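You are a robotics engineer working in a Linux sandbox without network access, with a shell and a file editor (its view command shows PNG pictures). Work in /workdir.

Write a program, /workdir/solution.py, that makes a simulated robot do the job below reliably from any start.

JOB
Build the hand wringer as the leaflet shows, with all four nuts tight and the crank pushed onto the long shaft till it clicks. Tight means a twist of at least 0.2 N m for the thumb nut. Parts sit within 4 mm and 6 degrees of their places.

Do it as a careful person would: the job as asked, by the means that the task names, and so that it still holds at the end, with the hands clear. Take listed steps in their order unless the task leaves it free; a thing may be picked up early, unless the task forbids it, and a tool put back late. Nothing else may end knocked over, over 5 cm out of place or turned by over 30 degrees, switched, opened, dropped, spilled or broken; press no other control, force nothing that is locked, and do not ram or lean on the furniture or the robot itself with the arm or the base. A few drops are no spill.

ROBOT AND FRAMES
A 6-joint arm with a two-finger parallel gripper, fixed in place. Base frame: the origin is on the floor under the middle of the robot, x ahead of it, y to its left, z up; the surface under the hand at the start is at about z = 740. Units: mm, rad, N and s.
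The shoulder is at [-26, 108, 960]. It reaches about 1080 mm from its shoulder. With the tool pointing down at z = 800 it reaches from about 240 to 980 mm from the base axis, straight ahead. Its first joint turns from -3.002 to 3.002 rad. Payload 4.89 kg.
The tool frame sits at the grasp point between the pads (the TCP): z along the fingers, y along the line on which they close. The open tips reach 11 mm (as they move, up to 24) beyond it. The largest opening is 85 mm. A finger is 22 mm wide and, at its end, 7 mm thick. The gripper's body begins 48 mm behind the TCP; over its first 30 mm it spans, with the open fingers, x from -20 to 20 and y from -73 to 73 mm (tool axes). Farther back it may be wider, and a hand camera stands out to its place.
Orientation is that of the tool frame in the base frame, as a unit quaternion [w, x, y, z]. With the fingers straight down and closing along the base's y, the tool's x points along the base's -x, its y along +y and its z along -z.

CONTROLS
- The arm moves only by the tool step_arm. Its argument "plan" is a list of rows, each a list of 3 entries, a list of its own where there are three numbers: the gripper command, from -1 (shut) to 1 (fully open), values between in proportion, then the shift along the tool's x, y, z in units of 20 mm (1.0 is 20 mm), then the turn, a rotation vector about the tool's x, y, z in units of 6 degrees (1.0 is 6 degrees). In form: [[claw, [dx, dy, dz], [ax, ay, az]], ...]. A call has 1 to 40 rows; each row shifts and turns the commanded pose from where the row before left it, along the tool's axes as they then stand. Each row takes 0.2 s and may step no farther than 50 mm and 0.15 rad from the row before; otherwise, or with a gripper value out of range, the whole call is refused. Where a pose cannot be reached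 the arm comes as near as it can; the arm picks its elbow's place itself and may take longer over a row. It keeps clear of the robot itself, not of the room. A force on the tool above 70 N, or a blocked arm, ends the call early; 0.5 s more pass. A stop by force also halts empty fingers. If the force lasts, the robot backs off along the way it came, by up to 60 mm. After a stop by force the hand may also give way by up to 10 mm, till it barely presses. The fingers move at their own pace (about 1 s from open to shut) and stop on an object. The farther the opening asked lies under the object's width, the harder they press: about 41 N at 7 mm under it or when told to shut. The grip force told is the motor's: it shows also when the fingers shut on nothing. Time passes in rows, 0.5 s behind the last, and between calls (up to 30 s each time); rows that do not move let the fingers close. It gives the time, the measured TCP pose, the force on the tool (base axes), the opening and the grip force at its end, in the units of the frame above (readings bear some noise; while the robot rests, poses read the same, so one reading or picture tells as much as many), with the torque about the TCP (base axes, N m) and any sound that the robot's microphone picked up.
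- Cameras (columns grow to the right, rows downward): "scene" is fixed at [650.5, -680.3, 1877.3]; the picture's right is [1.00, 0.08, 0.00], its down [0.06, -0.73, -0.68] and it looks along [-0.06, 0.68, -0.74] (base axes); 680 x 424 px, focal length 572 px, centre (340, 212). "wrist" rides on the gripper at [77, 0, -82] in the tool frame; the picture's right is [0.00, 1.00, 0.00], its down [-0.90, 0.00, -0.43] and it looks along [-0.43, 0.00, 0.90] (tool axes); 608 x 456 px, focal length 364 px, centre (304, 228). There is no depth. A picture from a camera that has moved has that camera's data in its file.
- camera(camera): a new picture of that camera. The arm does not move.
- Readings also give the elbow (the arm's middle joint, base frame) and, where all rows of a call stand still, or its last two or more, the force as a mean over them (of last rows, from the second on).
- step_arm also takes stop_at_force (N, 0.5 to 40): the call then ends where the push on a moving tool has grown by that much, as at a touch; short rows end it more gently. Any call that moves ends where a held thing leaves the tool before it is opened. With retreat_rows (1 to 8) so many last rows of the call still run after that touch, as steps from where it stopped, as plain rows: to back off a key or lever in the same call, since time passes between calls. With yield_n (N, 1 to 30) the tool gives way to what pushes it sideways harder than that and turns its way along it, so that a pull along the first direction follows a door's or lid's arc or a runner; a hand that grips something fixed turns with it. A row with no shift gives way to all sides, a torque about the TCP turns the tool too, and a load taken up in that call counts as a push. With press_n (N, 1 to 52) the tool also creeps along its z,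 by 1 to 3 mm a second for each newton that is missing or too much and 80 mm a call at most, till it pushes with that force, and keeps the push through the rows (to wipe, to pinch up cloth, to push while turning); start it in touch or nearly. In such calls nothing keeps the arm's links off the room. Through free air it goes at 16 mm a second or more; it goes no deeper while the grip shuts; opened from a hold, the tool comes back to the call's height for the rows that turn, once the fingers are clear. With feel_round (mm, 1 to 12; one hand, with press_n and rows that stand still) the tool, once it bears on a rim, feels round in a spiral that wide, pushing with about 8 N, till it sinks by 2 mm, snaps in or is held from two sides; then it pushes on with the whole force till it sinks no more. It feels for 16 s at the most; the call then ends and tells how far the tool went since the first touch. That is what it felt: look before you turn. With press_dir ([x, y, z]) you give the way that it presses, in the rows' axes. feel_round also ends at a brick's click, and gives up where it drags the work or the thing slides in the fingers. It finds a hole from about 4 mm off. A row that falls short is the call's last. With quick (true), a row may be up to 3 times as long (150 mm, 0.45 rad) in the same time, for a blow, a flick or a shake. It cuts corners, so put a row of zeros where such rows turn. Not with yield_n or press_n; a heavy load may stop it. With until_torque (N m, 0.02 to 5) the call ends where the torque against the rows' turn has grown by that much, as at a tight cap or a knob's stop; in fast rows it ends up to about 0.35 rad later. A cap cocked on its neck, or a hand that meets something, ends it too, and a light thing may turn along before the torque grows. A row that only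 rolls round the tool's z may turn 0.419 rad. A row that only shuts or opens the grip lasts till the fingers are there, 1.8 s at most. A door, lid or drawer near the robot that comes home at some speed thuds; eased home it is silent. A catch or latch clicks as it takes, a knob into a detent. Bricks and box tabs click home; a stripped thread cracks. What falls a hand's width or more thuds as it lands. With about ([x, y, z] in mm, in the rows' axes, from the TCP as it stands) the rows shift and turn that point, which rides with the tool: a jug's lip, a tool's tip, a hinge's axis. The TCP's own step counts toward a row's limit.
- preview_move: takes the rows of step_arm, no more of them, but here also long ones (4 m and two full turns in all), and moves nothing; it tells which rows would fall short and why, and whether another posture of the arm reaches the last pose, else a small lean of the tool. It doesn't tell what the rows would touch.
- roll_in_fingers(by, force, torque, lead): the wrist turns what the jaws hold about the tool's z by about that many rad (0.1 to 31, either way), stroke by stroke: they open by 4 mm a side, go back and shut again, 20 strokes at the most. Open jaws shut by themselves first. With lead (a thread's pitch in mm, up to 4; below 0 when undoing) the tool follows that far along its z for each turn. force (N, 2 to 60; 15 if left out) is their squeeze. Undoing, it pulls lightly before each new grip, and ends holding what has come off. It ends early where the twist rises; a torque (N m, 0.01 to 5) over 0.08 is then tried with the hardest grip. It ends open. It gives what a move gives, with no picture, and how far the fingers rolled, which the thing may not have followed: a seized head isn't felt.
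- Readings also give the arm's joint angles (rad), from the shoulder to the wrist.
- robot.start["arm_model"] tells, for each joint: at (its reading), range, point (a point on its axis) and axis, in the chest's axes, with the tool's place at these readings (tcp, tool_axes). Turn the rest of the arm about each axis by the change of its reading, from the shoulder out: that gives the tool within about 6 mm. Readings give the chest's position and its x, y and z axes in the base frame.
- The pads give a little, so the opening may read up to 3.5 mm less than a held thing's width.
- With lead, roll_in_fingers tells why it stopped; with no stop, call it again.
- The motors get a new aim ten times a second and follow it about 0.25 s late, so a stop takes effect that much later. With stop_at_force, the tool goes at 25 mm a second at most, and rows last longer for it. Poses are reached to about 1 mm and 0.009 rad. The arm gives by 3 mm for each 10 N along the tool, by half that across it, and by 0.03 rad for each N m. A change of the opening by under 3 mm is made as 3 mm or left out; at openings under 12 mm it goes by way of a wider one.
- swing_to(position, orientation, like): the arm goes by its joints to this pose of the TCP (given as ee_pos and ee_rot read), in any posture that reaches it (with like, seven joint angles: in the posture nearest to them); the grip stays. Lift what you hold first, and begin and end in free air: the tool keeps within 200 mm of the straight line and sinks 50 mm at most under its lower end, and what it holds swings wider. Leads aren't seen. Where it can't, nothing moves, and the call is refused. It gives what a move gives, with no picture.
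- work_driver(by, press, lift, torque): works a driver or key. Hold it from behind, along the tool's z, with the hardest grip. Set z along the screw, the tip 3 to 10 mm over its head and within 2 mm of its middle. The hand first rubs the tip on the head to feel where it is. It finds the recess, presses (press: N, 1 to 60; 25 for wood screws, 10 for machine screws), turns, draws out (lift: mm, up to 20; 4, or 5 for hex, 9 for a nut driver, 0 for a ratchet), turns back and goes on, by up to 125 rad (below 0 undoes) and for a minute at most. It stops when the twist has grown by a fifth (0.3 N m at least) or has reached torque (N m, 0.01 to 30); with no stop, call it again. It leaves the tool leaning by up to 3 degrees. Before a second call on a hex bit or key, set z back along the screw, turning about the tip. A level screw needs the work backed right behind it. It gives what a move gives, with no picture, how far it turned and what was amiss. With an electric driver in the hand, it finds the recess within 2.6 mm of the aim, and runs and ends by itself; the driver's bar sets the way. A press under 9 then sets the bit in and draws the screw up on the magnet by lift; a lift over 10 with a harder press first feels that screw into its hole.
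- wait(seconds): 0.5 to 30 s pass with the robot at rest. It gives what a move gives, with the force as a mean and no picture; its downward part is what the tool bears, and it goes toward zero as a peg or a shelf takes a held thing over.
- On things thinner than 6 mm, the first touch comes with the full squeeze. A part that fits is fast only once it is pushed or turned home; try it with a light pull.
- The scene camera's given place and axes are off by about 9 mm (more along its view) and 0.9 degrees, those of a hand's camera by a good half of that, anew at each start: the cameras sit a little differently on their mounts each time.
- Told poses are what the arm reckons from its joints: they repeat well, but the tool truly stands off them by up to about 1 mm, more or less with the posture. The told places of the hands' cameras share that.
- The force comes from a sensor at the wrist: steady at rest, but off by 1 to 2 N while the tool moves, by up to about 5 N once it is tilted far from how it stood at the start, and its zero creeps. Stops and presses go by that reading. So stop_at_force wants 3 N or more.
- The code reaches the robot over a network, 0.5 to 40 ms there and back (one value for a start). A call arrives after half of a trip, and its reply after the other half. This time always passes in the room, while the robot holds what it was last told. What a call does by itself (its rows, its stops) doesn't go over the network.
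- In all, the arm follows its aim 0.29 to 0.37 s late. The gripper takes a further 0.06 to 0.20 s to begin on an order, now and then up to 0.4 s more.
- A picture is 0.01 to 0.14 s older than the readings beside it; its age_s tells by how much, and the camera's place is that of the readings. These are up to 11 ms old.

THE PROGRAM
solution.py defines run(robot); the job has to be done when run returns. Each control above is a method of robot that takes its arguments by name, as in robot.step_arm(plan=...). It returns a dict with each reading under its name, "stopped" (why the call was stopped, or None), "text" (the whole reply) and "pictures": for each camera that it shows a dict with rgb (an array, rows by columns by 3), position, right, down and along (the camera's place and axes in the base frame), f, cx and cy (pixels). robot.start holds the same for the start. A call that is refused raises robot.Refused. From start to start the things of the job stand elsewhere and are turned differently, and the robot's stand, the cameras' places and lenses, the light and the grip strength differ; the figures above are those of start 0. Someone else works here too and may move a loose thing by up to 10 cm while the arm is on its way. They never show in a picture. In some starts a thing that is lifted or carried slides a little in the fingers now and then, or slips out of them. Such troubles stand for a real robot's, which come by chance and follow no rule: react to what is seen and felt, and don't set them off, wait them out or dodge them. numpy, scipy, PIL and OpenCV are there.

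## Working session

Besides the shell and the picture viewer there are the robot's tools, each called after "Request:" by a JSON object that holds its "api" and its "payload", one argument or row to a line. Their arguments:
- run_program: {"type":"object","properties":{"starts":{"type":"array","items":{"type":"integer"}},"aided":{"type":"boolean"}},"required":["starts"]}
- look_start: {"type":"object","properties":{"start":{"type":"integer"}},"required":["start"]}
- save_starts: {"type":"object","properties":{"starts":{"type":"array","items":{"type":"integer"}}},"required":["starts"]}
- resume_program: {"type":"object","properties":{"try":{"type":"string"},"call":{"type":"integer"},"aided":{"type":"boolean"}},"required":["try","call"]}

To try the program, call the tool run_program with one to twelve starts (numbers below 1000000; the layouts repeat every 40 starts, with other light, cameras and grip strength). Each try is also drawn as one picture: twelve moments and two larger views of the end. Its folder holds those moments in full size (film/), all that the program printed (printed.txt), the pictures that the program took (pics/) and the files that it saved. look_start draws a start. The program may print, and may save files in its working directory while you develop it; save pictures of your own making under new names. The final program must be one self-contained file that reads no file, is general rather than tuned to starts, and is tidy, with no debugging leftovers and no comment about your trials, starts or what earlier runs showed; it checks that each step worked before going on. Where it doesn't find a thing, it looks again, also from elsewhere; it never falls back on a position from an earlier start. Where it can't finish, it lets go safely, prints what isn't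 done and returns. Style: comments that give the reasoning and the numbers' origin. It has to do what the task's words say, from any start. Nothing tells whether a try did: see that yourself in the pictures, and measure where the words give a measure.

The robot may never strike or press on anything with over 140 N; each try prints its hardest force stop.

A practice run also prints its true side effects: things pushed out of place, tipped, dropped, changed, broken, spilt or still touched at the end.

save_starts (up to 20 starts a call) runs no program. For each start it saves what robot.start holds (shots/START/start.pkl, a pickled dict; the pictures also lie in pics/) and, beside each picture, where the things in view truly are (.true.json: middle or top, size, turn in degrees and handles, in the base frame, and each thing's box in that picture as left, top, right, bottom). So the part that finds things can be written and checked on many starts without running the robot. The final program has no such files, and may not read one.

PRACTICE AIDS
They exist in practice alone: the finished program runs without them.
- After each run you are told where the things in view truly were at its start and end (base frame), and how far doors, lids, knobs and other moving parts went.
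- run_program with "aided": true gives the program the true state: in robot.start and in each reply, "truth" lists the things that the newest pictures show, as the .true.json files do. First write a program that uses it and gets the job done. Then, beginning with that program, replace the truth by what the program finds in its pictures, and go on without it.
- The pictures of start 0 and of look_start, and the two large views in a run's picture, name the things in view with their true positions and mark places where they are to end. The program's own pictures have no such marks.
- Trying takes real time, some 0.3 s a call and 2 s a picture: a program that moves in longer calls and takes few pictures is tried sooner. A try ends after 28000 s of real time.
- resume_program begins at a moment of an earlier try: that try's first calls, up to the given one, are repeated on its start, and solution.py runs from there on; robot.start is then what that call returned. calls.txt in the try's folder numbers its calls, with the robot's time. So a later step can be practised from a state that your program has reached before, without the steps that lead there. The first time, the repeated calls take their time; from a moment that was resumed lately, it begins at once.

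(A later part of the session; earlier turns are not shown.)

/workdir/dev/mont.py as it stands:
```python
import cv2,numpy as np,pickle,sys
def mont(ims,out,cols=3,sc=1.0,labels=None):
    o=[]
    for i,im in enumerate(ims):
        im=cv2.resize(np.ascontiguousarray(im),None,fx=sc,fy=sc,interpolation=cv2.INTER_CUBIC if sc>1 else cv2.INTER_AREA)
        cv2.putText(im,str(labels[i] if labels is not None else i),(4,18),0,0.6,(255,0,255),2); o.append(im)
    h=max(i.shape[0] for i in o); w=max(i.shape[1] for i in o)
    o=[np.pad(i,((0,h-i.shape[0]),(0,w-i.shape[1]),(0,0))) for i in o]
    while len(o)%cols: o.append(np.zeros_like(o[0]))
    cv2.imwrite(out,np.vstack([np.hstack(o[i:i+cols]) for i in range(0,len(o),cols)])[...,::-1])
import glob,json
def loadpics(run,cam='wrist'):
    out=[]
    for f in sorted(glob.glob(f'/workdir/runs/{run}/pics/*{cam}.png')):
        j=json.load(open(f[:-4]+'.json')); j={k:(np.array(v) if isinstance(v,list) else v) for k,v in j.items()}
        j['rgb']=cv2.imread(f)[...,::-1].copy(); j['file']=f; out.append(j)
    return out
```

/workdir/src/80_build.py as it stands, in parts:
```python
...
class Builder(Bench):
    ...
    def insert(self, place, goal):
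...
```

```bash
cd /workdir && cat src/50_plan* src/60_bench* src/70_holds*
```

```text
# --------------------------------------------------------------------------------------------
# Keeping clear
# --------------------------------------------------------------------------------------------

class Room:
    """The things that a move has to keep clear of, and the part that the fingers hold."""

    FAR = 30.0  # clearances beyond this are not told apart

    def __init__(self, kinematics, things, table, floor=None):
        """floor: a height to keep the whole hand above."""
        self.kinematics, self.table, self.floor = kinematics, table, floor
        skins = [carry(thing.T, thing.model.skin[0]) for thing in things]
        self.tree = cKDTree(np.vstack(skins + [np.zeros((1, 3))]), balanced_tree=False)
        self.hand = hand_spheres(FULL_OPENING)

    def using(self, opening, load=None, in_hand=None):
        """The same room for a hand with this opening, and with a model at a pose in the tool frame."""
        room = copy.copy(self)
        room.hand = hand_spheres(round(opening))
        if load is not None:
            points = carry(in_hand, load.skin[0])
            points = points[np.unique(np.round(points / 6), axis=0, return_index=True)[1]]
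            room.hand = np.vstack([room.hand, np.c_[points, np.full(len(points), 1.0)]])
        return room

    def distance(self, spheres):
        """The least gap between the spheres and the things."""
        gaps = [self.FAR]
        for group in (spheres[spheres[:, 3] < 16], spheres[spheres[:, 3] >= 16]):
            if len(group):
                reach = self.FAR + group[:, 3].max()
                gaps.append((self.tree.query(group[:, :3], distance_upper_bound=reach)[0]
                             - group[:, 3]).min())
        return min(gaps)

    def clearance(self, T, slack=0.0):
        """The least gap at this tool pose; far below zero where it is out of reach."""
        q = self.kinematics.joints(T, slack)
        if q is None:
            return -1000.0
        spheres = np.vstack([np.c_[carry(T, self.hand[:, :3]), self.hand[:, 3]],
                             self.kinematics.spheres(q)])
        above = spheres[:, 2] - spheres[:, 3] - (self.floor or self.table)
        # Pads and load work right at the table, whose height is known far better than a thing's place.
        above[spheres[:, 3] < 5] += 10
        return min(above.min(), self.distance(spheres))

    def raised(self, T, height):
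        """The pose lifted to a height, and drawn towards the base as far as the reach demands."""
        lifted = shift(Z * max(height - T[2, 3], 0)) @ T
        inwards = unit((self.kinematics.base - T[:3, 3]) * (1, 1, 0))
        for drawn in range(0, 300, 15):
            if self.kinematics.joints(shift(inwards * drawn) @ lifted) is not None:
                return shift(inwards * drawn) @ lifted
        return lifted

    def leg(self, A, B, step):
        """Poses from A to B, slow at both ends so that the lagging arm cuts no corner."""
        distance, angle = gap(A, B)
        if distance < 0.5 and angle < 0.005:
            return []
        qa, qb = (self.kinematics.joints(T, slack=0.09) for T in (A, B))
        if qa is None or qb is None:
            return None
        for bowed in (False, True):  # straight if the reach allows, else as the joints go
            count = int(max(distance / step, abs(qb - qa).max() / 0.12)) + 1
            while True:
                speeds = np.r_[0.35, 0.7, np.ones(count - 1), 0.7, 0.35]
                poses = [A]
                for t in np.cumsum(speeds) / speeds.sum():
                    T = self.kinematics.tool_pose(qa + t * (qb - qa))
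                    poses.append(T if bowed else pose(T[:3, :3], blend(A, B, t)[:3, 3]))
                steps = np.array([gap(a, b) for a, b in zip(poses, poses[1:])])
                if steps[:, 0].max() < step + 1 and steps[:, 1].max() < 0.14:
                    break
                count += 1 + count // 5
            if all(self.kinematics.joints(T, slack=0.05) is not None for T in poses[1:]):
                return poses[1:-1] + [B]
        return None

    def route(self, A, B, step=45.0):
        """Poses of a clear way from A to B, or None."""
        ends = [self.clearance(T, slack=0.09) for T in (A, B)]

        def clear(poses, margin):
            for before, T in zip([A] + poses, poses):
                distance, angle = gap(before, T)
                count = int((distance + 150 * angle) / 22) + 1
                for between in (blend(before, T, (i + 1) / count) for i in range(count)):
                    # Near its ends the way cannot be clearer than they are.
                    need = min([margin] + [end - 1 + 0.1 * gap(between, E)[0]
                                           for end, E in zip(ends, (A, B))])
                    if self.clearance(between, slack=0.09) < need:
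                        return False
            return True

        def ways():
            yield []
            top = max(A[2, 3], B[2, 3])
            for height in [top] + [h for h in self.table + np.arange(130, 460, 40) if h > top]:
                yield [self.raised(A, height), self.raised(B, height)]
            generator = np.random.default_rng(0)
            for _ in range(40):  # detours at random
                yield [self.raised(shift(generator.normal(0, 40, 3) * (1, 1, 0)) @ T,
                                   self.table + generator.uniform(200, 450)) for T in (A, B)]

        for margin in (18.0, 8.0):
            for vias in ways():
                legs = [self.leg(a, b, step) for a, b in zip([A] + vias, vias + [B])]
                if all(leg is not None for leg in legs) and clear(sum(legs, []), margin):
                    return sum(legs, [])
        return None
# --------------------------------------------------------------------------------------------
# The bench: what is where, and the looking that keeps this true
# --------------------------------------------------------------------------------------------

# Where the survey looks, in the frame's axes: x, y and the heading of the view (0: to the back).
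# Different headings turn the camera about, which is what shows the error of its mount.
SURVEY = [(0, -60, 0), (-330, -60, 0), (-180, -120, -75), (-220, 230, 0), (40, 60, -130),
          (330, -120, 0), (330, 130, 0), (250, -40, 80)]
SECOND_SURVEY = [(-450, -150, 40), (-100, -250, 0), (200, -260, 0), (520, -150, 0), (500, 120, 40),
                 (150, 230, 30), (-60, 150, 60), (-350, 120, -40), (0, 0, 90)]
FOUND = 0.55  # share of edges: true fits have 0.6 to 0.85, false ones stay under 0.55
ALL_ROUND = np.arange(0, 2 * np.pi, rad(4))


def upright(T):
    """The base frame's axes at the origin of a pose, as a pose in that one's frame."""
    return pose(T[:3, :3].T, (0, 0, 0))


class Bench:
    def __init__(self, robot):
        self.robot, self.arm, self.mount = robot, Arm(robot), Mount()
        self.table, self.things, self.frame = TABLE_Z, [], None
        self.held, self.in_hand = None, None  # the thing in the fingers, its pose in the tool frame
        self.floor = TABLE_Z + 290  # above the leaflet, the tallest thing, until all is located
        self.first_view = View(robot.start["pictures"]["wrist"], self.mount, self.arm.T,
                               self.arm.width)
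        self.lens = inv(self.arm.T) @ self.first_view.told

    def others(self, *things):
        return [thing for thing in self.things if thing not in things]

    def loose(self, kind):
        return [thing for thing in self.things if thing.loose and thing.kind == kind]

    def missing(self):
        """The kinds of which a part is not accounted for."""
        return [kind for kind, count in KIT.items()
                if sum(thing.kind == kind for thing in self.things) < count]

    def room(self, *without):
        return Room(self.arm.kinematics, self.others(self.held, *without), self.table, self.floor)

    def go(self, T):
        """Moves to a pose on a clear way."""
        arm = self.arm
        room = self.room().using(max(arm.width, arm.opening), self.held and self.held.model,
                                 self.in_hand)
        way = room.route(arm.aim, T, step=32.0 if self.held else 45.0)
        if way is None:
            raise Trouble("there is no clear way")
        if not arm.follow(way + [T, T]):
            raise Trouble(f"a move ended early ({arm.stopped or 'out of reach'})")

    def picture(self):
        picture = self.robot.camera(camera="wrist")["pictures"]["wrist"]
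        if self.held:
            self.held.T = self.arm.T @ self.in_hand
        return View(picture, self.mount, self.arm.T, self.arm.width)

    def look_at(self, target, heading, distance=430):
        """A picture of a spot, as near to this heading and as steep as the reach allows."""
        room = self.room().using(self.arm.opening)
        choices = itertools.product((0, 20, -20, 40, -40, 70, -70, 100, -100), (75, 65, 55, 45),
                                    (0, 40, 90))
        for aside, steep, back in sorted(choices, key=lambda c: abs(c[0]) / 20 - c[1] / 10 + c[2] / 50):
            bearing = turn(Z * (heading + rad(aside)))[:3, :3]
            along, right = bearing @ (np.cos(rad(steep)), 0, -np.sin(rad(steep))), bearing[:, 1]
            T = pose(np.c_[right, np.cross(along, right), along],
                     target - along * (distance + back)) @ inv(self.lens)
            if room.clearance(T) > (0 if self.floor else 20):
                try:
                    self.go(T)
                    return [self.picture()]
                except Trouble:
                    continue
        return []

    def look_round(self, F, spots):
        return [view for x, y, heading in spots
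                for view in self.look_at(carry(F, (x, y, 0)), yaw_of(F) + rad(90 + heading))]

    def facing_robot(self, F):
        """The frame is the same from both sides but for its label, which faces the worker."""
        return F if F[:3, 1] @ (F[:3, 3] - self.arm.kinematics.base) > 0 else F @ turn(Z * np.pi)

    def survey(self):
        """Calibrates the camera and locates everything."""
        # The scene camera is good to some 25 mm: enough to tell where to look.
        scene, frame = View(self.robot.start["pictures"]["scene"]), MODELS["frame"]
        probes = probes_of(frame, np.eye(4))
        F = self.facing_robot(sweep(probes, [scene], [], (flat(550, 0, TABLE_Z, 0), 450, 900),
                                    ALL_ROUND[:45], 1, cell=8.0)[0][0])
        self.arm.opening = FULL_OPENING
        views = [self.first_view]
        for spots in (SURVEY, SECOND_SURVEY):
            views += self.look_round(F, spots)
            self.table, misfit = calibrate(views, self.mount)
            if misfit < 1 and self.take_stock(views, flat(*F[:2, 3], self.table, yaw_of(F))):
                break
        if self.frame is None or not any(thing.kind == "leaflet" for thing in self.things):
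            raise Trouble("the frame or the leaflet is not found")
        self.floor = None
        # The table is convex, so all that lies between the things is table.
        self.table_top = ConvexHull(np.vstack([carry(thing.T, thing.model.corners)[:, :2]
                                               for thing in self.things if thing.kind != "leaflet"]))

    def take_stock(self, views, F):
        """Lists all things afresh from the survey's views. Returns whether none is missing."""
        self.things, self.frame = [], None
        for kind in HOLED.values():  # first, since the green bar would mislead the frame's search
            self.adopt(kind, from_holes(kind, views, self.table), views)
        poses = sweep(probes_of(MODELS["frame"], np.eye(4)), views, self.things, (F, 120, 120),
                      rad(np.arange(-20, 21, 2)), 3)
        if not self.adopt("frame", [T for T, _ in poses], views, reach=5):
            return False
        self.frame = self.things[-1]
        self.search(views, self.work_area())
        self.things += [Thing("cradle", flat(*roller.T[:2, 3], self.table, yaw_of(roller.T)))
                        for kind in ROLLERS for roller in self.loose(kind)]
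        poses = sweep(leaflet_probes(), views, self.things,
                      (self.frame.T @ shift((-50, 240, 0)), 550, 170), rad(np.arange(-45, 46, 2)), 5)
        return self.adopt("leaflet", [T for T, _ in poses], views, reach=6) and not self.missing()

    def work_area(self):
        """All of the table that the arm can reach."""
        return self.frame.T @ shift((50, -20, 0)), 640, 360

    def adopt(self, kind, poses, views, reach=2.0):
        """Fits a kind's model from each pose and lists the best fits that are good enough."""
        model, tall = MODELS[kind], [thing for thing in self.things if not thing.loose]
        fits = [fit(model, T, views, tall, reach, axes=upright(T)) for T in poses]
        count = len(self.things)
        for T, score in sorted(fits, key=lambda found: -found[1]):
            thing = Thing(kind, T)
            if score < FOUND or sum(other.kind == kind for other in self.things) >= KIT.get(kind, 1):
                break
            paint = painted(model, T, views, tall)
            if (paint is None or paint > 0.4) and not any(
                    thing.overlaps(other) for other in self.others(self.held) if other.kind != "cradle"):
                self.things.append(thing)
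        return len(self.things) > count

    def search(self, views, area):
        """Looks for the missing parts in an area of the views."""
        for kind in self.missing():
            if kind in HOLED.values():
                self.adopt(kind, from_holes(kind, views, self.table), views)
        for kind in sorted(self.missing(), key=lambda kind: kind == "pan"):  # it has only its lines
            poses = [T @ rest for rest in RESTS.get(kind, [np.eye(4)])
                     for T, score in sweep(probes_of(MODELS[kind], rest), views, self.things, area,
                                           ALL_ROUND, 5) if score > 0.25]
            self.adopt(kind, poses, views, reach=5)

    def review(self, views):
        """Checks the loose things that the views show: refines them, or strikes them off."""
        for thing in [thing for thing in self.others(self.held) if thing.loose]:
            others, points = self.others(thing), carry(thing.T, thing.model.skin[0][::7])
            if max(view.sees(points, others).mean() for view in views) > 0.45:
                T, score = fit(thing.model, thing.T, views, others, 2.0, axes=upright(thing.T))
                paint = painted(thing.model, T, views, others)
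                if score > FOUND - 0.1 and (paint is None or paint > 0.3):
                    thing.T = T
                else:
                    self.things.remove(thing)

    def find_again(self, spot):
        """Looks for the missing parts around a spot, then from other sides, then everywhere."""
        self.arm.opening = FULL_OPENING
        spot = np.r_[spot[:2], self.table]
        outwards = np.arctan2(*(spot - self.arm.kinematics.base)[1::-1])
        views = []
        for headings in ((0,), (75, -75)):
            for heading in headings:
                views += self.look_at(spot, outwards + rad(heading), 380)
            if views:
                self.review(views)
                self.search(views, (shift(spot), 220, 220))
                if not self.missing():
                    return
        for spots in (SURVEY, SECOND_SURVEY):
            views += self.look_round(self.frame.T, spots)
            self.review(views)
            self.search(views, self.work_area())
            if not self.missing():
                return
# --------------------------------------------------------------------------------------------
# Ways to hold the parts, and their places
# --------------------------------------------------------------------------------------------

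PINCH = 6.0  # the pads bear on a part about this far behind their tips
HALF_TURN = turn(Z * np.pi)
# Leaning outwards gains some 4 mm of reach for each degree.
LEANS = rad([0] + [sign * angle for angle in (6, 12, 20, 30, 40, 50, 60) for sign in (1, -1)])


class Hold:
    """The tool's pose in a part's frame, for a grip at a spot with the pads closing along across."""

    def __init__(self, spot, across, width, lean=0.0, ground=0.0, cost=0.0, spare=16.0, down=-Z):
        """ground: what lies under the pads, as a height against down. spare: extra opening."""
        rotation = np.c_[np.cross(across, down), across, down] @ turn(Y * lean)[:3, :3]
        # The lowest corner of the 22 mm wide pads stays 2.5 mm off the ground.
        lowest = -down @ spot - PINCH * np.cos(lean) - 11 * abs(np.sin(lean))
        spot = spot - down * max(ground + 2.5 - lowest, 0)
        self.T = pose(rotation, spot - rotation[:, 2] * (tip_reach(width) - PINCH))
        self.width, self.opening = width, min(width + spare, FULL_OPENING)
        self.lean, self.across, self.cost = lean, across, cost + abs(lean)


def holds_on(kind):
    """Yields (a turn of the part that leaves its shape as it is, a hold on the part so turned)."""
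    same = np.eye(4)
    for lean in LEANS:
        if kind in ("nut", "buffer"):
            width = 25.5 if kind == "nut" else 22.0
            for spare, cost in ((16, 0), (8, 0.15)):
                hold = Hold(Z * 10, Y, width, lean, cost=cost, spare=spare)
                for yaw in np.arange(0, 2 * np.pi, rad(15)):
                    yield turn(Z * yaw), hold
        for side in (1, -1):
            if kind in BLOCKS:
                # The high grip passes over the frame's plate where a block lies close to it.
                for z, cost in ((max(HEIGHT[kind] - 16, 10.5), 0), (HEIGHT[kind] - 1, 0.25)):
                    # A leaning hand grips off the middle, so that its palm stays between the studs.
                    along = -side * np.clip(75 * np.tan(lean), -14, 14)
                    for spare, tight in ((16, 0), (7, 0.1)):
                        yield same, Hold(X * along + Z * z, side * Y, 20, lean, cost=cost + tight,
                                         spare=spare)
                    for along in (-27, 27):
                        yield same, Hold(X * along + Z * z, side * Y, 20, lean, cost=cost + 0.4, spare=9)
                    yield same, Hold(Z * z, side * X, 72, lean, cost=cost + 0.2)
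            elif kind in ROLLERS:
                # Off the middle towards the camera's end, so that the camera sees that end.
                for roll in rad([0, 10, -10, 20, -20]):
                    yield turn(X * roll), Hold(-side * 14 * X - 6 * Z, side * Y, 44, lean, -22,
                                               abs(roll), spare=14)
            elif kind == "top bar":
                for along, cost in ((32, 0), (0, 0.3), (-32, 0.6), (60, 0.7), (-60, 0.9)):
                    yield same, Hold(-side * along * X + 8.5 * Z, side * Y, 30.5, lean, cost=cost)
            elif kind == "pan":
                for across, wall, cost in ((Y, 48.5, 0), (X, 78.5, 0.2)):
                    for which in (1, -1):
                        yield same, Hold(which * wall * across + 14 * Z, side * across, 3.0, lean,
                                      3.5, cost, spare=20)


HOLDS = {kind: list(holds_on(kind)) for kind in KIT}


class Place:
    """Where a part belongs, in the frame's axes."""

    def __init__(self, name, kind, x=0.0, y=0.0):
        self.name, self.kind, self.thing = name, kind, None
        self.T = flat(x, y, LEVEL[kind], np.pi / 2 if kind in BLOCKS else 0)
        # The heights over its seat at which the part may catch, and where the way down begins:
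        # clear of the studs, but for the pan, which goes in between them.
        tips, shoulder = STUD_TOP - LEVEL[kind], SHOULDER - LEVEL[kind]
        self.ledges = {"pan": [], "buffer": [PIN_HEIGHT], "nut": [tips],
                       **dict.fromkeys(ROLLERS, [])}.get(kind, [tips, shoulder])
        self.above = 75 if kind == "pan" else tips + (22 if kind in ROLLERS else 16)

    def poses(self, F):
        """All the poses in the base frame that come to the same."""
        steps = {"drive roller": 1, "nut": 12}.get(self.kind, 2)
        first = turn(Z * np.pi / 2) if self.kind == "buffer" else np.eye(4)  # pads between the studs
        return [F @ self.T @ first @ turn(Z * 2 * np.pi * i / steps) for i in range(steps)]

    def suits(self, hold):
        """Only a nearly upright hand over a block's middle fits between the studs."""
        if self.kind in BLOCKS:
            palm = carry(hold.T, -Z * 63)
            return abs(hold.lean) < rad(13) and abs(hold.across[1]) == 1 and abs(palm[0]) < 4
        return self.kind not in ("buffer", "nut") or abs(hold.lean) < rad(21)


def leaflet_order():
    """Steps 2 to 9 of the leaflet (1 is the frame, 10 the crank)."""
    def pair(kind):
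        return [Place(f"{name} {kind}", kind, x) for name, x in (("left", -STUD_X), ("right", STUD_X))]

    # The nuts go on crosswise, so that the bar comes down level.
    nuts = [Place(f"{row} {side} nut", "nut", x * STUD_X, y * STUD_Y) for row, side, x, y in (
        ("back", "left", -1, 1), ("front", "right", 1, -1), ("back", "right", 1, 1),
        ("front", "left", -1, -1))]
    return [Place("drip pan", "pan"), *pair("lower block"), Place("drive roller", "drive roller"),
            *pair("middle block"), Place("pressure roller", "pressure roller"), *pair("upper block"),
            *pair("buffer"), Place("top bar", "top bar"), *nuts]
```

```bash
cd /workdir && cat src/80_build* dev/run_dev.py dev/exp1.py dev/exp4.py dev/exp6.py dev/lib.py
```

```text
# --------------------------------------------------------------------------------------------
# Building
# --------------------------------------------------------------------------------------------

STAND_OFF = 75.0  # from this far back the camera sees a whole block past the fingers
STUD_ROOM = 78.0  # the studs pass beside the fingers up to here behind the TCP
# A part slides along the pads and turns between them, but hardly any other way (tool axes).
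IN_FINGERS = (4, 0.5, 4, 0.01, 0.1, 0.01)


def up(T, height):
    return shift(Z * height) @ T


def back(T, distance):
    return T @ shift(-Z * distance)


class Builder(Bench):

    # ---- choosing a hold ----

    def can_take(self, room, T, hold):
        """Whether the hand gets to this grip on a part at T, and away with the part."""
        grip = T @ hold.T
        if self.arm.kinematics.joints(grip) is None:
            return False
        opened, shut = room.using(hold.opening), room.using(hold.width)
        return (all(opened.clearance(back(grip, d)) > 1.5 + d / 12 for d in (0, 15, 35, STAND_OFF))
                and all(shut.clearance(up(grip, d)) > 1.5 for d in (0, 15, 35)))

    def lowest(self, place, tool):
        """How far above its seat a part has to be let go, since the studs would meet the hand."""
        if place.kind not in BLOCKS:
            return 0.0
        return max(self.table + STUD_TOP - STUD_ROOM - tool[2, 3], 0.0)

    def goal_for(self, room, place, hold):
        """The pose of the place that the hand best reaches with this hold, or None."""
        if not place.suits(hold):
            return None
        kinematics, room, goals = self.arm.kinematics, room.using(hold.width + 8), []
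        for goal in place.poses(self.frame.T):
            tool = goal @ hold.T
            heights = np.linspace(self.lowest(place, tool), place.above, 5)
            # The blocks' guide is the studs themselves; the hand passes them by a millimetre or two.
            need = -2 if place.kind in BLOCKS else 2.5
            if (all(room.clearance(up(tool, h)) > need for h in heights)
                    and room.clearance(up(tool, place.above)) > 5):
                goals.append((abs(kinematics.joints(tool)[5]), len(goals), goal))
        return min(goals)[2] if goals else None

    def options(self, things):
        """(thing, its pose, hold) for all holds in reach: upright ones first, and those that
        turn the wrist least."""
        kinematics, options = self.arm.kinematics, []
        for thing in things:
            for turned, hold in HOLDS[thing.kind]:
                q = kinematics.joints(thing.T @ turned @ hold.T)
                if q is not None:
                    options.append((hold.cost + 0.03 * abs(q[5]), (thing, thing.T @ turned, hold)))
        return [option for _, option in sorted(options, key=lambda option: option[0])]

    def plan(self, place):
        """(thing, its pose, hold, goal, whether the goal is the place). A part that lies too far
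        off or too cramped for the hold that its place needs is first moved to a free spot."""
        room = lru_cache(maxsize=None)(self.room)
        goal = lru_cache(maxsize=None)(lambda thing, hold: self.goal_for(room(thing), place, hold))
        options = self.options(self.loose(place.kind))
        for thing, T, hold in options:
            if goal(thing, hold) is not None and self.can_take(room(thing), T, hold):
                return thing, T, hold, goal(thing, hold), True
        takeable = (option for option in options if self.can_take(room(option[0]), *option[1:]))
        for thing, T, hold in itertools.islice(takeable, 8):
            if all(goal(thing, other) is None for _, other in HOLDS[thing.kind]):
                break
            for spot in self.free_spots(room(thing), thing, T):
                if self.can_take(room(thing), spot, hold) and any(
                        goal(thing, other) is not None and other.cost < 0.6
                        and self.can_take(room(thing), spot @ turned, other)
                        for turned, other in HOLDS[thing.kind]):
                    return thing, T, hold, spot, False
        raise Trouble(f"no hold on the {place.kind} is in reach")

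    def free_spots(self, room, thing, T):
        """Yields poses of a thing on the table with room all round, the roomiest in reach first."""
        spots = carry(self.frame.T, grid(np.arange(-450, 550, 25), np.arange(-320, 240, 25), [0]))
        edges = self.table_top.equations

        def inside(points):
            return -(points[:, :2] @ edges[:, :2].T + edges[:, 2]).max(1)

        spare = np.minimum(room.tree.query(spots + Z * 10)[0], inside(spots) + 40)
        out = np.linalg.norm((spots - self.arm.kinematics.base)[:, :2], axis=1)
        cost = np.maximum(abs(out - 620) - 120, 0) / 4 - np.minimum(spare, thing.model.size + 70)
        resting = shift((*-thing.middle[:2], -self.table)) @ T
        for i in np.argsort(cost)[:60]:
            for yaw in np.arange(0, 2 * np.pi, rad(30)):
                spot = flat(*spots[i], yaw) @ resting
                skin = carry(spot, thing.model.skin[0][::5])
                if inside(skin).min() > 0 and room.tree.query(skin, distance_upper_bound=20)[0].min() > 15:
                    yield spot

    # ---- taking a part ----

    def fetch(self, place):
        """Takes a part for this place; returns the pose it is to get there."""
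        for _ in range(6):
            if not self.loose(place.kind):
                raise Trouble(f"the {place.kind} is not found")
            thing, T, hold, goal, final = self.plan(place)
            if self.take(thing, T, hold):
                if final:
                    return goal
                self.set_down(goal)
        raise Trouble(f"the {place.kind} could not be taken")

    def take(self, thing, T, hold):
        """Grips and lifts a thing. Returns False, with nothing touched, if the plan is outdated."""
        arm, thing.T = self.arm, T
        arm.opening = hold.opening
        self.go(back(T @ hold.T, STAND_OFF))
        self.review([self.picture()])
        if self.missing():
            self.find_again(T[:3, 3])
            return False
        if not self.can_take(self.room(thing), thing.T, hold) and gap(T, thing.T)[0] > 1:
            return False
        grip = thing.T @ hold.T
        arm.line(back(grip, 30))
        if not arm.line(grip, step=4, stop_at_force=8):
            arm.line(back(arm.T, STAND_OFF))
            return False
        arm.set_opening(max(hold.width - 9, 0))
        arm.rest()
        if not hold.width - 5 < arm.width < hold.width + 2.5:
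            arm.set_opening(hold.opening)
            arm.line(back(grip, STAND_OFF))
            return False
        self.held, self.hold, self.in_hand = thing, hold, inv(arm.T) @ thing.T
        if not arm.line(up(grip, 35), step=7):
            raise Trouble(f"the {thing.kind} did not come up ({arm.stopped})")
        return True

    def measure(self, view):
        """Finds how the held part sits in the fingers."""
        held = self.held
        T, score = fit(held.model, held.T, [view], (), 3.0, IN_FINGERS, inv(self.in_hand))
        if score < 0.4:
            raise Trouble(f"the {held.kind} is not seen in the fingers")
        held.T, self.in_hand = T, inv(view.tool) @ T

    def let_go(self, spare=10):
        self.arm.set_opening(min(self.hold.width + spare, FULL_OPENING))
        self.arm.rest(2)
        self.held, self.in_hand = None, None

    def set_down(self, spot):
        """Puts the held part on the table."""
        arm, thing = self.arm, self.held
        self.go(up(spot @ inv(self.in_hand), 35))
        self.measure(self.picture())
        tool = spot @ inv(self.in_hand)
        arm.line(up(tool, 6), step=8)
        arm.line(up(tool, -2), step=1, stop_at_force=4)
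        thing.T = spot
        self.let_go(self.hold.opening - self.hold.width)
        arm.line(back(arm.aim, 45))

    # ---- putting it in ----

    def sight(self, place, goal):
        """Looks at the held part and its place in one picture, so that the arm's and the camera's
        errors cancel. Returns the tool's pose with the part seated."""
        tool = up(goal @ inv(self.in_hand), place.above)
        if place.kind == "pan" or place.kind in ROLLERS:  # ribs and grooves take up a millimetre
            self.go(tool)
            self.measure(self.picture())
            return goal @ inv(self.in_hand)
        # The tool stands aside along its x, which brings the nearest stud or pin into view.
        F = self.frame.T
        if place.kind == "buffer":
            marks = [min((thing for thing in self.things if thing.kind == "upper block"),
                         key=lambda thing: gap(thing.T, goal)[0])]
            nearest = 0
        else:
            tips = [Thing("stud tip", F @ shift(p))
                    for p in grid((-STUD_X, STUD_X), (-STUD_Y, STUD_Y), [STUD_TOP])]
            holes = carry(goal, [centre for centre, _, _ in self.held.model.holes])
            tips = [tip for tip in tips if np.linalg.norm((holes - tip.T[:3, 3])[:, :2], axis=1).min() < 3]
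            along = [carry(inv(tool), tip.T[:3, 3])[0] for tip in tips]
            nearest = max(along)
            marks = [tip for tip, x in zip(tips, along) if x > nearest - 5]
        wanted = {"top bar": 50, "buffer": 30, "nut": 35}.get(place.kind, 58)
        room = self.room().using(self.arm.width, self.held.model, self.in_hand)
        stands = [tool @ shift((nearest - wanted, 0, 0)), tool @ shift((0, 24, 0)),
                  tool @ shift((0, -24, 0))]
        self.go(next((T for T in stands if room.clearance(T) > 6), tool))
        view = self.picture()
        self.measure(view)
        offsets = []
        for mark in marks:
            hiding = [self.held] + ([self.frame] if place.kind == "buffer" else [])
            T, score = fit(mark.model, mark.T, [view], hiding, 1.5, (2, 2, 0, 0, 0, 0))
            print("   mark", np.round(T[:3, 3] - mark.T[:3, 3], 2), round(score, 2))
            if score > 0.45:
                offsets.append(T[:3, 3] - mark.T[:3, 3])
        return shift(np.mean(offsets, 0) if offsets else np.zeros(3)) @ goal @ inv(self.in_hand)

    def height(self, seated):
        return self.arm.T[2, 3] - seated[2, 3]

    def wiggle(self, seated, radius):
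        """Leans on what is in the way with some 6 N and circles, so that the part can slip in."""
        pressed, middle = up(seated, self.height(seated) - 2), (seated @ self.in_hand)[:3, 3]
        poses = []
        for t in np.linspace(0, 1, 24):
            angle, reach = 6 * np.pi * t, radius * (0.4 + 0.6 * t)
            # The turn is out of step with the circle and moves the part's ends half as far.
            yaw = 0.5 * reach / self.held.model.size * np.sin(0.7 * angle)
            poses.append(flat(*middle + reach * np.array([np.cos(angle), np.sin(angle), 0]), yaw)
                         @ shift(-middle) @ pressed)
        self.arm.follow(poses + [pressed] * 2)

    def work_down(self, seated, height, beyond=0.0):
        """Lowers the held part gently to a height over its seat. Returns whether it got there."""
        for radius in (1.8, 2.4, 3.5, None):
            self.arm.line(up(seated, height - beyond), step=1, stop_at_force=7)
            print("   down to", np.round(self.arm.T[:3, 3] - seated[:3, 3], 1), round(height), self.arm.force)
            if self.height(seated) < height + 2:
                return True
            if radius:
                self.wiggle(seated, radius)
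        return False

    def lower(self, place, seated):
        """Brings the held part down, slowly wherever it may catch. Returns whether it got down."""
        arm, lowest = self.arm, self.lowest(place, seated)
        for ledge in place.ledges + [lowest]:
            if self.height(seated) > ledge + 9:
                arm.line(up(seated, ledge + (3 if ledge else 8)), step=5, stop_at_force=10)
            if not self.work_down(seated, max(ledge - 4, lowest), 0 if ledge else 3):
                return False
        return True

    def insert(self, place, goal):
        arm, thing = self.arm, self.held
        for _ in range(3):
            seated = self.sight(place, goal)
            arm.line(up(seated, place.above), step=10)
            if self.lower(place, seated):
                break
            arm.line(up(seated, place.above), step=5)
        else:
            raise Trouble(f"the {place.name} does not go on")
        thing.T, thing.loose, place.thing = goal, False, thing
        self.let_go()
        arm.line(up(seated, place.above + 10), step=12)
        view = self.picture()
        T, score = fit(thing.model, goal, [view], self.others(thing), 2.0, (2, 2, 5, 0.03, 0.03, 0.03))
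        print("   check", np.round(twist(goal, T)[:3], 1), np.round(np.degrees(twist(goal, T)[3:]), 1), round(score, 2))
import pickle,time,os
LOG=open('log.txt','w')
def log(*a,**k):
    print(*a,file=LOG,flush=True,**k)
np.set_printoptions(precision=2,suppress=True,linewidth=170)
class Spy:
    def __init__(s,r): s.r=r; s.start=r.start; s.Refused=r.Refused; s.n=0; s.pics=0
    def __getattr__(s,name):
        f=getattr(s.r,name)
        def g(**k):
            o=f(**k); s.n+=1
            if name=='camera': s.pics+=1; log(f'#{s.n} camera {s.pics}'); return o
            kk={a:b for a,b in k.items() if a!='plan'}
            extra=[l for l in o['text'].split('\n') if not l.startswith(('clock','ee_','contact_force','torque:','grip_width','finger_force','joint','elbow','chest','mean force'))]
            extra=' | '.join(extra).replace('the force on the tool changed by as much as was asked; the commanded pose now lies on the row\'s line, as far along as the tool got','F')
            log(f'#{s.n} t{o["clock"]:.0f}',name[:4],len(k.get('plan',[])),kk or '',np.round(o['ee_pos'],1),'F',np.round(o.get('mean force') or o['contact_force'],1),'M',np.round(o['torque'],2),'w',o['grip_width'],o['finger_force'],extra,end=' ' if name=='step_arm' else '\n')
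            return o
        return g
_print=print
def print(*a,**k):
    if 'file' in k: return _print(*a,**k)
    log(*a)
def overlay(view,things,sc=1.5):
    im=cv2.resize(view.rgb,None,fx=sc,fy=sc,interpolation=cv2.INTER_CUBIC)
    for model,T,others in things:
        c=Contour(model,T,view,others,0.3)
        if len(c.place):
            for p,q in zip(c.pixels,c.pull(T,0.25)[1]):
                cv2.circle(im,tuple(np.round(((p+0.5)*sc-0.5)*16).astype(int)),12,(0,255,255) if q>0.4 else (255,0,255),-1,cv2.LINE_AA,4)
    return im
_fit=fit; _picture=Bench.picture; SHOT={}; FITS={}
def fit(model,T,views,others=(),*a,**k):
    T2,sc=_fit(model,T,views,others,*a,**k)
    if len(views)==1 and id(views[0]) in SHOT:
        n=SHOT[id(views[0])]; name=[kk for kk,m in MODELS.items() if m is model]
        FITS.setdefault(n,[]).append((model,T2,[copy.copy(o) for o in others]))
        log('      fit',n,name,round(sc,2),'d',np.round(views[0].tool[:3,:3].T@(T2[:3,3]-T[:3,3]),2),np.round(np.degrees(views[0].tool[:3,:3].T@rotvec(T2@inv(T))),2))
        cv2.imwrite(f'fit{n:03d}.jpg',overlay(views[0],FITS[n])[...,::-1])
    return T2,sc
KEEP=[]
def picture(self):
    v=_picture(self); SHOT[id(v)]=self.robot.pics; KEEP.append(v)
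    pickle.dump(dict(rgb=v.rgb,told=v.told,tool=v.tool,opening=v.opening,focal=v.focal,centre=v.centre,error=v.mount.error),open(f'v{self.robot.pics:03d}.pkl','wb'))
    return v
Bench.picture=picture
def save_state(b,places,name):
    th=[(t.kind,t.T,t.loose) for t in b.things]
    pickle.dump(dict(n=b.robot.n,things=th,error=b.mount.error,table=b.table,hull=b.table_top.points,lens=b.lens,K=b.arm.kinematics.__dict__,aim=b.arm.aim,opening=b.arm.opening,
       places=[b.things.index(p.thing) if p.thing in b.things else None for p in places]),open(name,'wb'))
    log('STATE',name,'after call',b.robot.n)
def load_state(robot,path):
    d=pickle.load(open(path,'rb')); b=Builder.__new__(Builder); b.robot=robot
    a=Arm.__new__(Arm); a.robot=robot; a.kinematics=Kinematics.__new__(Kinematics); a.kinematics.__dict__.update(d['K']); a.read(robot.start); a.aim=d["aim"]; a.doubt=np.diag(Arm.NOISE**2)/6; a.opening=d['opening']; b.arm=a
    b.mount=Mount(); b.mount.error=d['error']; b.table=d['table']; b.table_top=ConvexHull(d['hull']); b.lens=d['lens']; b.floor=None; b.held=b.in_hand=None
    b.things=[]
    for k,T,l in d['things']:
        t=Thing(k,T); t.loose=l; b.things.append(t)
    b.frame=[t for t in b.things if t.kind=='frame'][0]; places=leaflet_order()
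    for p,i in zip(places,d['places']): p.thing=None if i is None else b.things[i]
    robot.n=d['n']; return b,places
_read=Arm.read; _follow=Arm.follow
def follow(self,poses,**k):
    r=_follow(self,poses,**k); log('err',np.round(self.T[:3,3]-self.aim[:3,3],1),np.round(np.degrees(rotvec(self.T@inv(self.aim))),1)); return r
Arm.follow=follow
def run(robot):
    robot=Spy(robot); b=Builder(robot); b.survey(); places=leaflet_order()
    for t in b.things: log(t.kind,np.round((inv(b.frame.T)@t.T)[:3,3],1),round(np.degrees(yaw_of(inv(b.frame.T)@t.T))))
    log(b.frame.T,b.table,b.mount.error[:3,3])
    for i,p in enumerate(places[:12]):
        save_state(b,places,f'state{i}.pkl')
        log('=====',p.name); goal=b.fetch(p); b.insert(p,goal)
    save_state(b,places,'state12.pkl')
    b.look_at(carry(b.frame.T,(0,0,100)),yaw_of(b.frame.T)+np.pi/2,330)
PITCH=1.25
def stroke_for(b,place):
    room=b.room(place.thing).using(36); seat=b.frame.T@place.T; step=rad(5); best=(0,)
    for lean in LEANS[:7]:
        hold=Hold(Z*11,Y,24.0,lean,spare=12)
        free=[all(room.clearance(up(seat@turn(-Z*yaw)@hold.T,h))>1.5 for h in (0,30)) for yaw in np.arange(72)*step]
        for first in range(72):
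            n=next((i for i in range(58) if not free[(first+i)%72]),58)-1
            if n>best[0]: best=(n,seat@turn(-Z*first*step),hold)
        if best[0]*step>rad(90): break
    return best[0]*step,best[1],best[2]
def turn_nut(b,place,angle,piece,grip):
    arm=b.arm; span,start,hold=stroke_for(b,place); log('span',round(np.degrees(span)),'lean',round(np.degrees(hold.lean)))
    def tool(yaw,turned): return up(start@turn(-Z*yaw)@hold.T,max(7-PITCH*turned/2/np.pi,-1))
    arm.opening=hold.opening; b.go(up(tool(0,place.turned),25)); arm.line(tool(0,place.turned),step=4,stop_at_force=8)
    out=[]; tight=False
    while angle>0.01 and not tight:
        arm.set_opening(grip); yaw=0
        while yaw<span-0.01 and angle>0.01:
            d=min(piece,angle,span-yaw); n=int(d/(0.13 if piece>1 else 0.05))+1
            ok=arm.follow([tool(yaw+d*t,place.turned+d*t) for t in np.linspace(0,1,n+1)[1:]],until_torque=0.45)
            yaw+=d; place.turned+=d; angle-=d; m=arm.torque[2]; arm.rest()
            out.append(f'{place.turned/2/np.pi:.2f}:{m:.2f}/{arm.torque[2]:.2f}{"" if ok else "!"}(Fz{arm.force[2]:.0f})')
            if arm.torque[2]>0.4 or not ok: tight=True; break
        arm.set_opening(hold.opening); arm.rest(1)
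        if angle>0.01 and not tight: arm.follow([tool(y,place.turned) for y in np.linspace(yaw,0,int(yaw/0.13)+2)[1:]]+[tool(0,place.turned)]*2)
    log('CURVE',place.name,' '.join(out)); arm.line(up(arm.aim,30)); return tight
def run(robot):
    robot=Spy(robot); b,places=load_state(robot,'/workdir/runs/014_start4/state12.pkl'); arm=b.arm
    for p in places[12:]:
        log('=====',p.name); goal=b.fetch(p); thing=b.held
        seated=b.sight(p,goal)
        arm.line(up(seated,p.above),step=10)
        arm.line(up(seated,24),step=5,stop_at_force=8)
        arm.line(up(seated,4),step=1,stop_at_force=4)
        log('touch at',b.height(seated), b.hold.lean)
        thing.T=goal; thing.loose=False; p.thing=thing; p.turned=0; b.let_go(); arm.line(up(arm.aim,25))
        turn_nut(b,p,5*2*np.pi,9,21)
    save_state(b,places,'state16.pkl')
    left=places[12:]
    for r in range(8):
        left=[p for p in left if not turn_nut(b,p,np.pi,rad(30),0)]
    save_state(b,places,'state17.pkl')
    b.look_at(carry(b.frame.T,(0,0,100)),yaw_of(b.frame.T)+np.pi/2,330)
def run(robot):
    robot=Spy(robot); b,places=load_state(robot,'/workdir/runs/018_start4/state17.pkl'); arm=b.arm
    thing=b.loose('crank')[0]; F=b.frame.T; ax=F[:3,0]
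    log('up axis',thing.T[2,:3])
    s=np.sign(thing.T[2,1]); hold=Hold(X*8,s*Z,21.6,0,-10.8,down=-s*Y,spare=12)
    log('can take',b.can_take(b.room(thing),thing.T,hold))
    b.take(thing,thing.T,hold)
    room=b.room().using(30,thing.model,b.in_hand); bare=b.room().using(30); best=[]
    for a in range(0,360,10):
        goal=F@shift((SHAFT_END,0,LEVEL['drive roller']))@turn(X*rad(a)); tool=goal@inv(b.in_hand)
        c=[bare.clearance(shift(ax*d)@tool) for d in (-22,-10,0)]+[room.clearance(shift(ax*25)@tool)]
        if c[0]>-100: log(a,np.round(c,1),'tool z',np.round(F[:3,:3].T@tool[:3,2],2),np.round(arm.kinematics.joints(tool),2))
        best.append((min(c[0],c[3]),a,goal))
    _,a,goal=max(best,key=lambda t:t[0]); log('chosen',a)
    tool=goal@inv(b.in_hand)
    b.go(back(shift(ax*25)@tool,25)); v=b.picture(); b.measure(v)
    roller=[t for t in b.things if t.kind=='drive roller'][0]
    fit(roller.model,roller.T,[v],b.others(roller),2,(2,2,2,0,0,0))
    tool=goal@inv(b.in_hand); at=lambda d: shift(ax*d)@tool; depth=lambda: round((arm.T[:3,3]-tool[:3,3])@ax,1)
    arm.line(at(25)); b.picture(); arm.line(at(5),step=5,stop_at_force=6); b.picture()
    save_state(b,places,'state18.pkl'); pickle.dump((tool,b.in_hand),open('tool.pkl','wb'))
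    arm.line(at(-30),step=1,stop_at_force=6); log('DEPTH',depth(),F[:3,:3].T@arm.force); b.picture()
    d=depth()
    if d<-4:
        for k in range(1,14):
            arm.line(at(d-1.2*k)); log('DEPTH',depth(),np.round(F[:3,:3].T@arm.force,1))
            if arm.force@ax>48: break
        b.picture(); arm.line(at(depth()))
        b.let_go(); robot.wait(seconds=3); arm.line(back(arm.aim,80)); b.picture(); robot.wait(seconds=5); b.picture()
import glob,pickle,sys,time,json
sys.path.insert(0,'/workdir/dev')
for f in sorted(glob.glob('/workdir/src/*.py')):
    exec(compile(open(f).read(),f,'exec'))
from mont import mont
np.set_printoptions(precision=2,suppress=True,linewidth=170)
SURVEYS=[0,3,4,6,12,13,16,26,29,30,34,37]
def load_survey(s):
    d=pickle.load(open(f'/workdir/runs/010_start{s}/survey.pkl','rb'))
    mount=Mount(); vs=[]
    for v in d['views']:
        T=v['told']
        pic=dict(rgb=v['rgb'],right=T[:3,0],down=T[:3,1],along=T[:3,2],position=T[:3,3],f=None,cx=304,cy=228)
        st=pickle.load(open(f'/workdir/shots/{s}/start.pkl','rb')) if not vs else st
        w=st['pictures']['wrist']; pic.update(f=w['f'],cx=w['cx'],cy=w['cy'])
        vs.append(View(pic,mount,v['tool'],v['opening']))
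    return d['F'],vs,mount,st
def truth(s):
    out={}
    for c in ('scene','wrist'):
        j=json.load(open(f'/workdir/shots/{s}/pics/000_{c}.true.json'))
        yield j
NAMES={'lower bearing block':'lower block','middle bearing block':'middle block','upper bearing block':'upper block','rubber buffer':'buffer','thumb nut':'nut','drip pan':'pan','wringer crank':'crank'}
def true_things(s):
    out=[]
    for j in truth(s):
        for t in j['things']:
            k=NAMES.get(t['name'],t['name'])
            if any(o[0]==k and np.linalg.norm(o[1]-t['centre'])<5 for o in out): continue
            out.append((k,np.array(t['centre']),t['yaw']))
    return out
def true_pose(k,c,yaw):
    if k in BLOCKS: return flat(c[0],c[1],740,rad(yaw+90))
    if k in ROLLERS: return flat(c[0],c[1],768,rad(yaw+90))
    return flat(c[0],c[1],740,rad(yaw))
def scatter(groups,pairs,out,lim):
    cols=[(255,0,0),(0,160,0),(0,0,255),(200,140,0),(200,0,200),(0,170,170),(0,0,0),(130,130,130),(120,60,0),(255,120,120)]
    ims=[]
    for a,b in pairs:
        im=np.full((600,600,3),255,np.uint8)
        f=lambda x,y:(int((x-lim[a][0])/(lim[a][1]-lim[a][0])*600),int(600-(y-lim[b][0])/(lim[b][1]-lim[b][0])*600))
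        for g in np.arange(-3,3.1,0.5):
            cv2.line(im,f(g,-9),f(g,9),(225,225,225) if g else (150,150,150)); cv2.line(im,f(-9,g),f(9,g),(225,225,225) if g else (150,150,150))
            cv2.putText(im,str(g),(f(g,0)[0],595),0,0.4,(0,0,0)); cv2.putText(im,str(g),(2,f(0,g)[1]),0,0.4,(0,0,0))
        for i,(k,r) in enumerate(groups.items()):
            cv2.putText(im,k,(470,15+14*i),0,0.45,cols[i%10])
            for p in r: cv2.circle(im,f(p[a],p[b]),2,cols[i%10],-1)
        ims.append(im)
    mont(ims,out,len(ims))
def overlay(view,things,sc=2,others=()):
    im=cv2.resize(view.rgb,None,fx=sc,fy=sc,interpolation=cv2.INTER_CUBIC)
    for th in things:
        c=Contour(th.model,th.T,view,[o for o in others if o is not th],0.3)
        if len(c.place):
            sure=c.pull(th.T,0.25)[1]
            for p,q in zip(c.pixels,sure):
                cv2.circle(im,tuple(np.round(((p+0.5)*sc-0.5)*16).astype(int)),12,(0,255,255) if q>0.4 else (255,0,255),-1,cv2.LINE_AA,4)
    return im
def closeups():
    x,S=pickle.load(open('/workdir/dev/ba0.pkl','rb')); m=Mount(); m.error=shift(x[:3])@turn(x[3:6])
    nominal=None; vs=[]
    for p in S:
        v=View(p,m); v.tool=v.told@inv(NOMINAL); v.opening=85; vs.append(v)
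    return vs,m
_st=pickle.load(open('/workdir/shots/5/start.pkl','rb')); _w,_x,_y,_z=_st['ee_rot']
NOMINAL=inv(pose(Rotation.from_quat([_x,_y,_z,_w]).as_matrix(),_st['ee_pos']))@View(_st['pictures']['wrist']).told
def load_view(run,n):
    d=pickle.load(open(f'/workdir/runs/{run}/v{n:03d}.pkl','rb')); T=d['told']; m=Mount(); m.error=d['error']
    pic=dict(rgb=d['rgb'],right=T[:3,0],down=T[:3,1],along=T[:3,2],position=T[:3,3],f=d['focal'],cx=d['centre'][0]+.5,cy=d['centre'][1]+.5)
    return View(pic,m,d['tool'],d['opening'])
def load_things(run,n):
    d=pickle.load(open(f'/workdir/runs/{run}/state{n}.pkl','rb')); return [Thing(k,T) for k,T,l in d['things']]
```

```bash
cd /workdir && ls runs/020_start4 runs/020_start4/pics; cat runs/020_start4/log.txt | cut -c1-260; cat dev/mont.py
```

```text
runs/020_start4:
calls.txt
film
film.png
fit001.jpg
fit002.jpg
log.txt
pics
printed.txt
solution.py
state18.pkl
tool.pkl
v001.pkl
v002.pkl
v003.pkl
v004.pkl
v005.pkl

runs/020_start4/pics:
758_wrist.json
758_wrist.png
765_wrist.json
765_wrist.png
767_wrist.json
767_wrist.png
769_wrist.json
769_wrist.png
771_wrist.json
771_wrist.png
up axis [-0.  1.  0.]
can take True
#692 t1790 step 38  [ 418.2 -518.9  843.4] F [-1.   0.1  0.3] M [-0.01 -0.12  0.02] w 33.2 0.1  err [ 0.8 -0.4 -0.1] [ 0.1 -0.3  0.1]
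#693 camera 1
      fit 1 ['crank'] 0.8 d [ 0.4  -0.15 -0.  ] [ 0.  0. -0.]
#694 t1792 step 5  [ 418.1 -518.6  798.8] F [-1.6  0.   0. ] M [-0.03 -0.19 -0.02] w 33.2 0.0  err [ 1.2 -0.6  0. ] [ 0.1 -0.4  0.1]
#695 t1794 step 10 {'stop_at_force': 8} [ 418.2 -518.3  769.2] F [-1.7 -0.   0. ] M [ 0.01 -0.19 -0.01] w 33.2 0.1  err [ 1.4 -0.4  0.3] [ 0.1 -0.4  0.1]
#696 t1796 step 1  [ 418.2 -518.4  769.3] F [-1.7  0.   0.2] M [ 0.03 -0.18  0.  ] w 21.9 37.3  err [ 1.2 -0.3  0.4] [ 0.1 -0.3  0.1]
#697 t1797 step 3  [ 418.2 -518.4  769.3] F [-1.6 -0.   0.4] M [-0.01 -0.2   0.01] w 21.9 37.5  err [ 1.  -0.2  0.4] [ 0.1 -0.3  0.1]
#698 t1799 step 7  [ 417.4 -518.   804. ] F [-1.5  0.1 -1.4] M [-0.03 -0.25 -0.02] w 21.9 37.9  err [ 0.8 -0.2  0.1] [ 0.  -0.   0.2]
40 [-2.5  8.5  8.5 23.9] tool z [-0.   -0.77 -0.64] [-0.9   1.12  0.63  0.87  1.66 -1.65]
50 [-4.4  5.1  8.5 22.6] tool z [-0.   -0.65 -0.76] [-0.9   0.95  0.9   1.15  1.65 -1.66]
60 [-6.4 -0.6 -0.4 10.6] tool z [-0.   -0.5  -0.86] [-0.91  0.82  1.12  1.41  1.63 -1.68]
70 [-8.1 -8.3 -9.5  4.8] tool z [-0.   -0.35 -0.94] [-0.92  0.7   1.32  1.67  1.62 -1.7 ]
80 [-8.6 -8.5 -8.8  4.3] tool z [-0.   -0.18 -0.98] [-0.92  0.6   1.51  1.93  1.6  -1.71]
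90 [-4.  -4.5 -4.8  9.3] tool z [-0.   -0.01 -1.  ] [-0.93  0.53  1.68  2.2   1.57 -1.72]
100 [-8.2 -8.  -8.8  4.5] tool z [-0.    0.17 -0.99] [-0.95  0.48  1.83  2.48  1.54 -1.73]
110 [-8.9 -7.3 -8.4  4.9] tool z [-0.    0.34 -0.94] [-0.96  0.46  1.97  2.77  1.51 -1.74]
120 [-5.3  1.1  1.3 11.3] tool z [-0.    0.5  -0.87] [-0.97  0.47  2.09  3.07  1.48 -1.74]
130 [-2.9  5.5  8.5 23.9] tool z [-0.    0.64 -0.77] [-0.99  0.53  2.18  3.39  1.44 -1.73]
140 [-2.5  8.6  8.6 23.9] tool z [-0.    0.76 -0.65] [-1.    0.63  2.23  3.72  1.4  -1.72]
150 [-2.6  8.6  8.6 23.9] tool z [-0.    0.86 -0.5 ] [-1.02  0.77  2.25  4.04  1.37 -1.69]
160 [-2.5  8.5  8.5 23.9] tool z [-0.    0.94 -0.35] [-1.03  0.91  2.22  4.33  1.34 -1.66]
170 [-21.8 -21.8 -21.8 -21.7] tool z [-0.    0.98 -0.18] [-1.04  1.05  2.15  4.59  1.32 -1.62]
chosen 40
#699 t1804 step 21  [ 548.  -467.6  862.6] F [-0.7  0.4 -0.6] M [ 0.02 -0.05 -0.02] w 21.9 37.3  err [ 0.4 -0.   0.6] [ 0.1  0.2 -0.1]
#700 camera 2
      fit 2 ['crank'] 0.75 d [ 0.52  0.85 -0.23] [-0.28 -0.47 -0.11]
      fit 2 ['drive roller'] 0.67 d [ 0.   -1.97 -0.06] [0. 0. 0.]
#701 t1806 step 4  [ 534.6 -453.4  845.3] F [-0.7 -0.1 -0.6] M [ 0.03 -0.09 -0.05] w 21.9 37.7  err [-0.   0.2  0. ] [-0.1 -0.2  0.1]
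#702 camera 3
#703 t1808 step 6 {'stop_at_force': 6} [ 548.8 -439.9  845.8] F [-0.6 -0.3 -0.4] M [ 0.03 -0.1  -0.05] w 21.9 37.8  err [ 0.  -0.3  0.5] [-0.  -0.3  0.1]
#704 camera 4
STATE state18.pkl after call 704
#705 t1810 step 38 {'stop_at_force': 6} [ 553.6 -435.2  845.3] F [-1.4 -1.  -0.2] M [ 0.03 -0.09 -0.06] w 21.9 37.1 stopped in row 10: F err [ 0.2 -0.2 -0. ] [-0.1 -0.2  0.1]
DEPTH -1.5 [ 1.7  -0.29 -0.2 ]
#706 camera 5
import cv2,numpy as np,pickle,sys
def mont(ims,out,cols=3,sc=1.0,labels=None):
    o=[]
    for i,im in enumerate(ims):
        im=cv2.resize(np.ascontiguousarray(im),None,fx=sc,fy=sc,interpolation=cv2.INTER_CUBIC if sc>1 else cv2.INTER_AREA)
        cv2.putText(im,str(labels[i] if labels is not None else i),(4,18),0,0.6,(255,0,255),2); o.append(im)
    h=max(i.shape[0] for i in o); w=max(i.shape[1] for i in o)
    o=[np.pad(i,((0,h-i.shape[0]),(0,w-i.shape[1]),(0,0))) for i in o]
    while len(o)%cols: o.append(np.zeros_like(o[0]))
    cv2.imwrite(out,np.vstack([np.hstack(o[i:i+cols]) for i in range(0,len(o),cols)])[...,::-1])
import glob,json
def loadpics(run,cam='wrist'):
    out=[]
    for f in sorted(glob.glob(f'/workdir/runs/{run}/pics/*{cam}.png')):
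        j=json.load(open(f[:-4]+'.json')); j={k:(np.array(v) if isinstance(v,list) else v) for k,v in j.items()}
        j['rgb']=cv2.imread(f)[...,::-1].copy(); j['file']=f; out.append(j)
    return out
```

```bash
cd /workdir && python -c "
import sys; sys.path.insert(0,'dev')
from mont import *
P=loadpics('020_start4')
mont([p['rgb'] for p in P[1:5]],'view/a.png',2,1.3)
"
```

```text
(no output)
```

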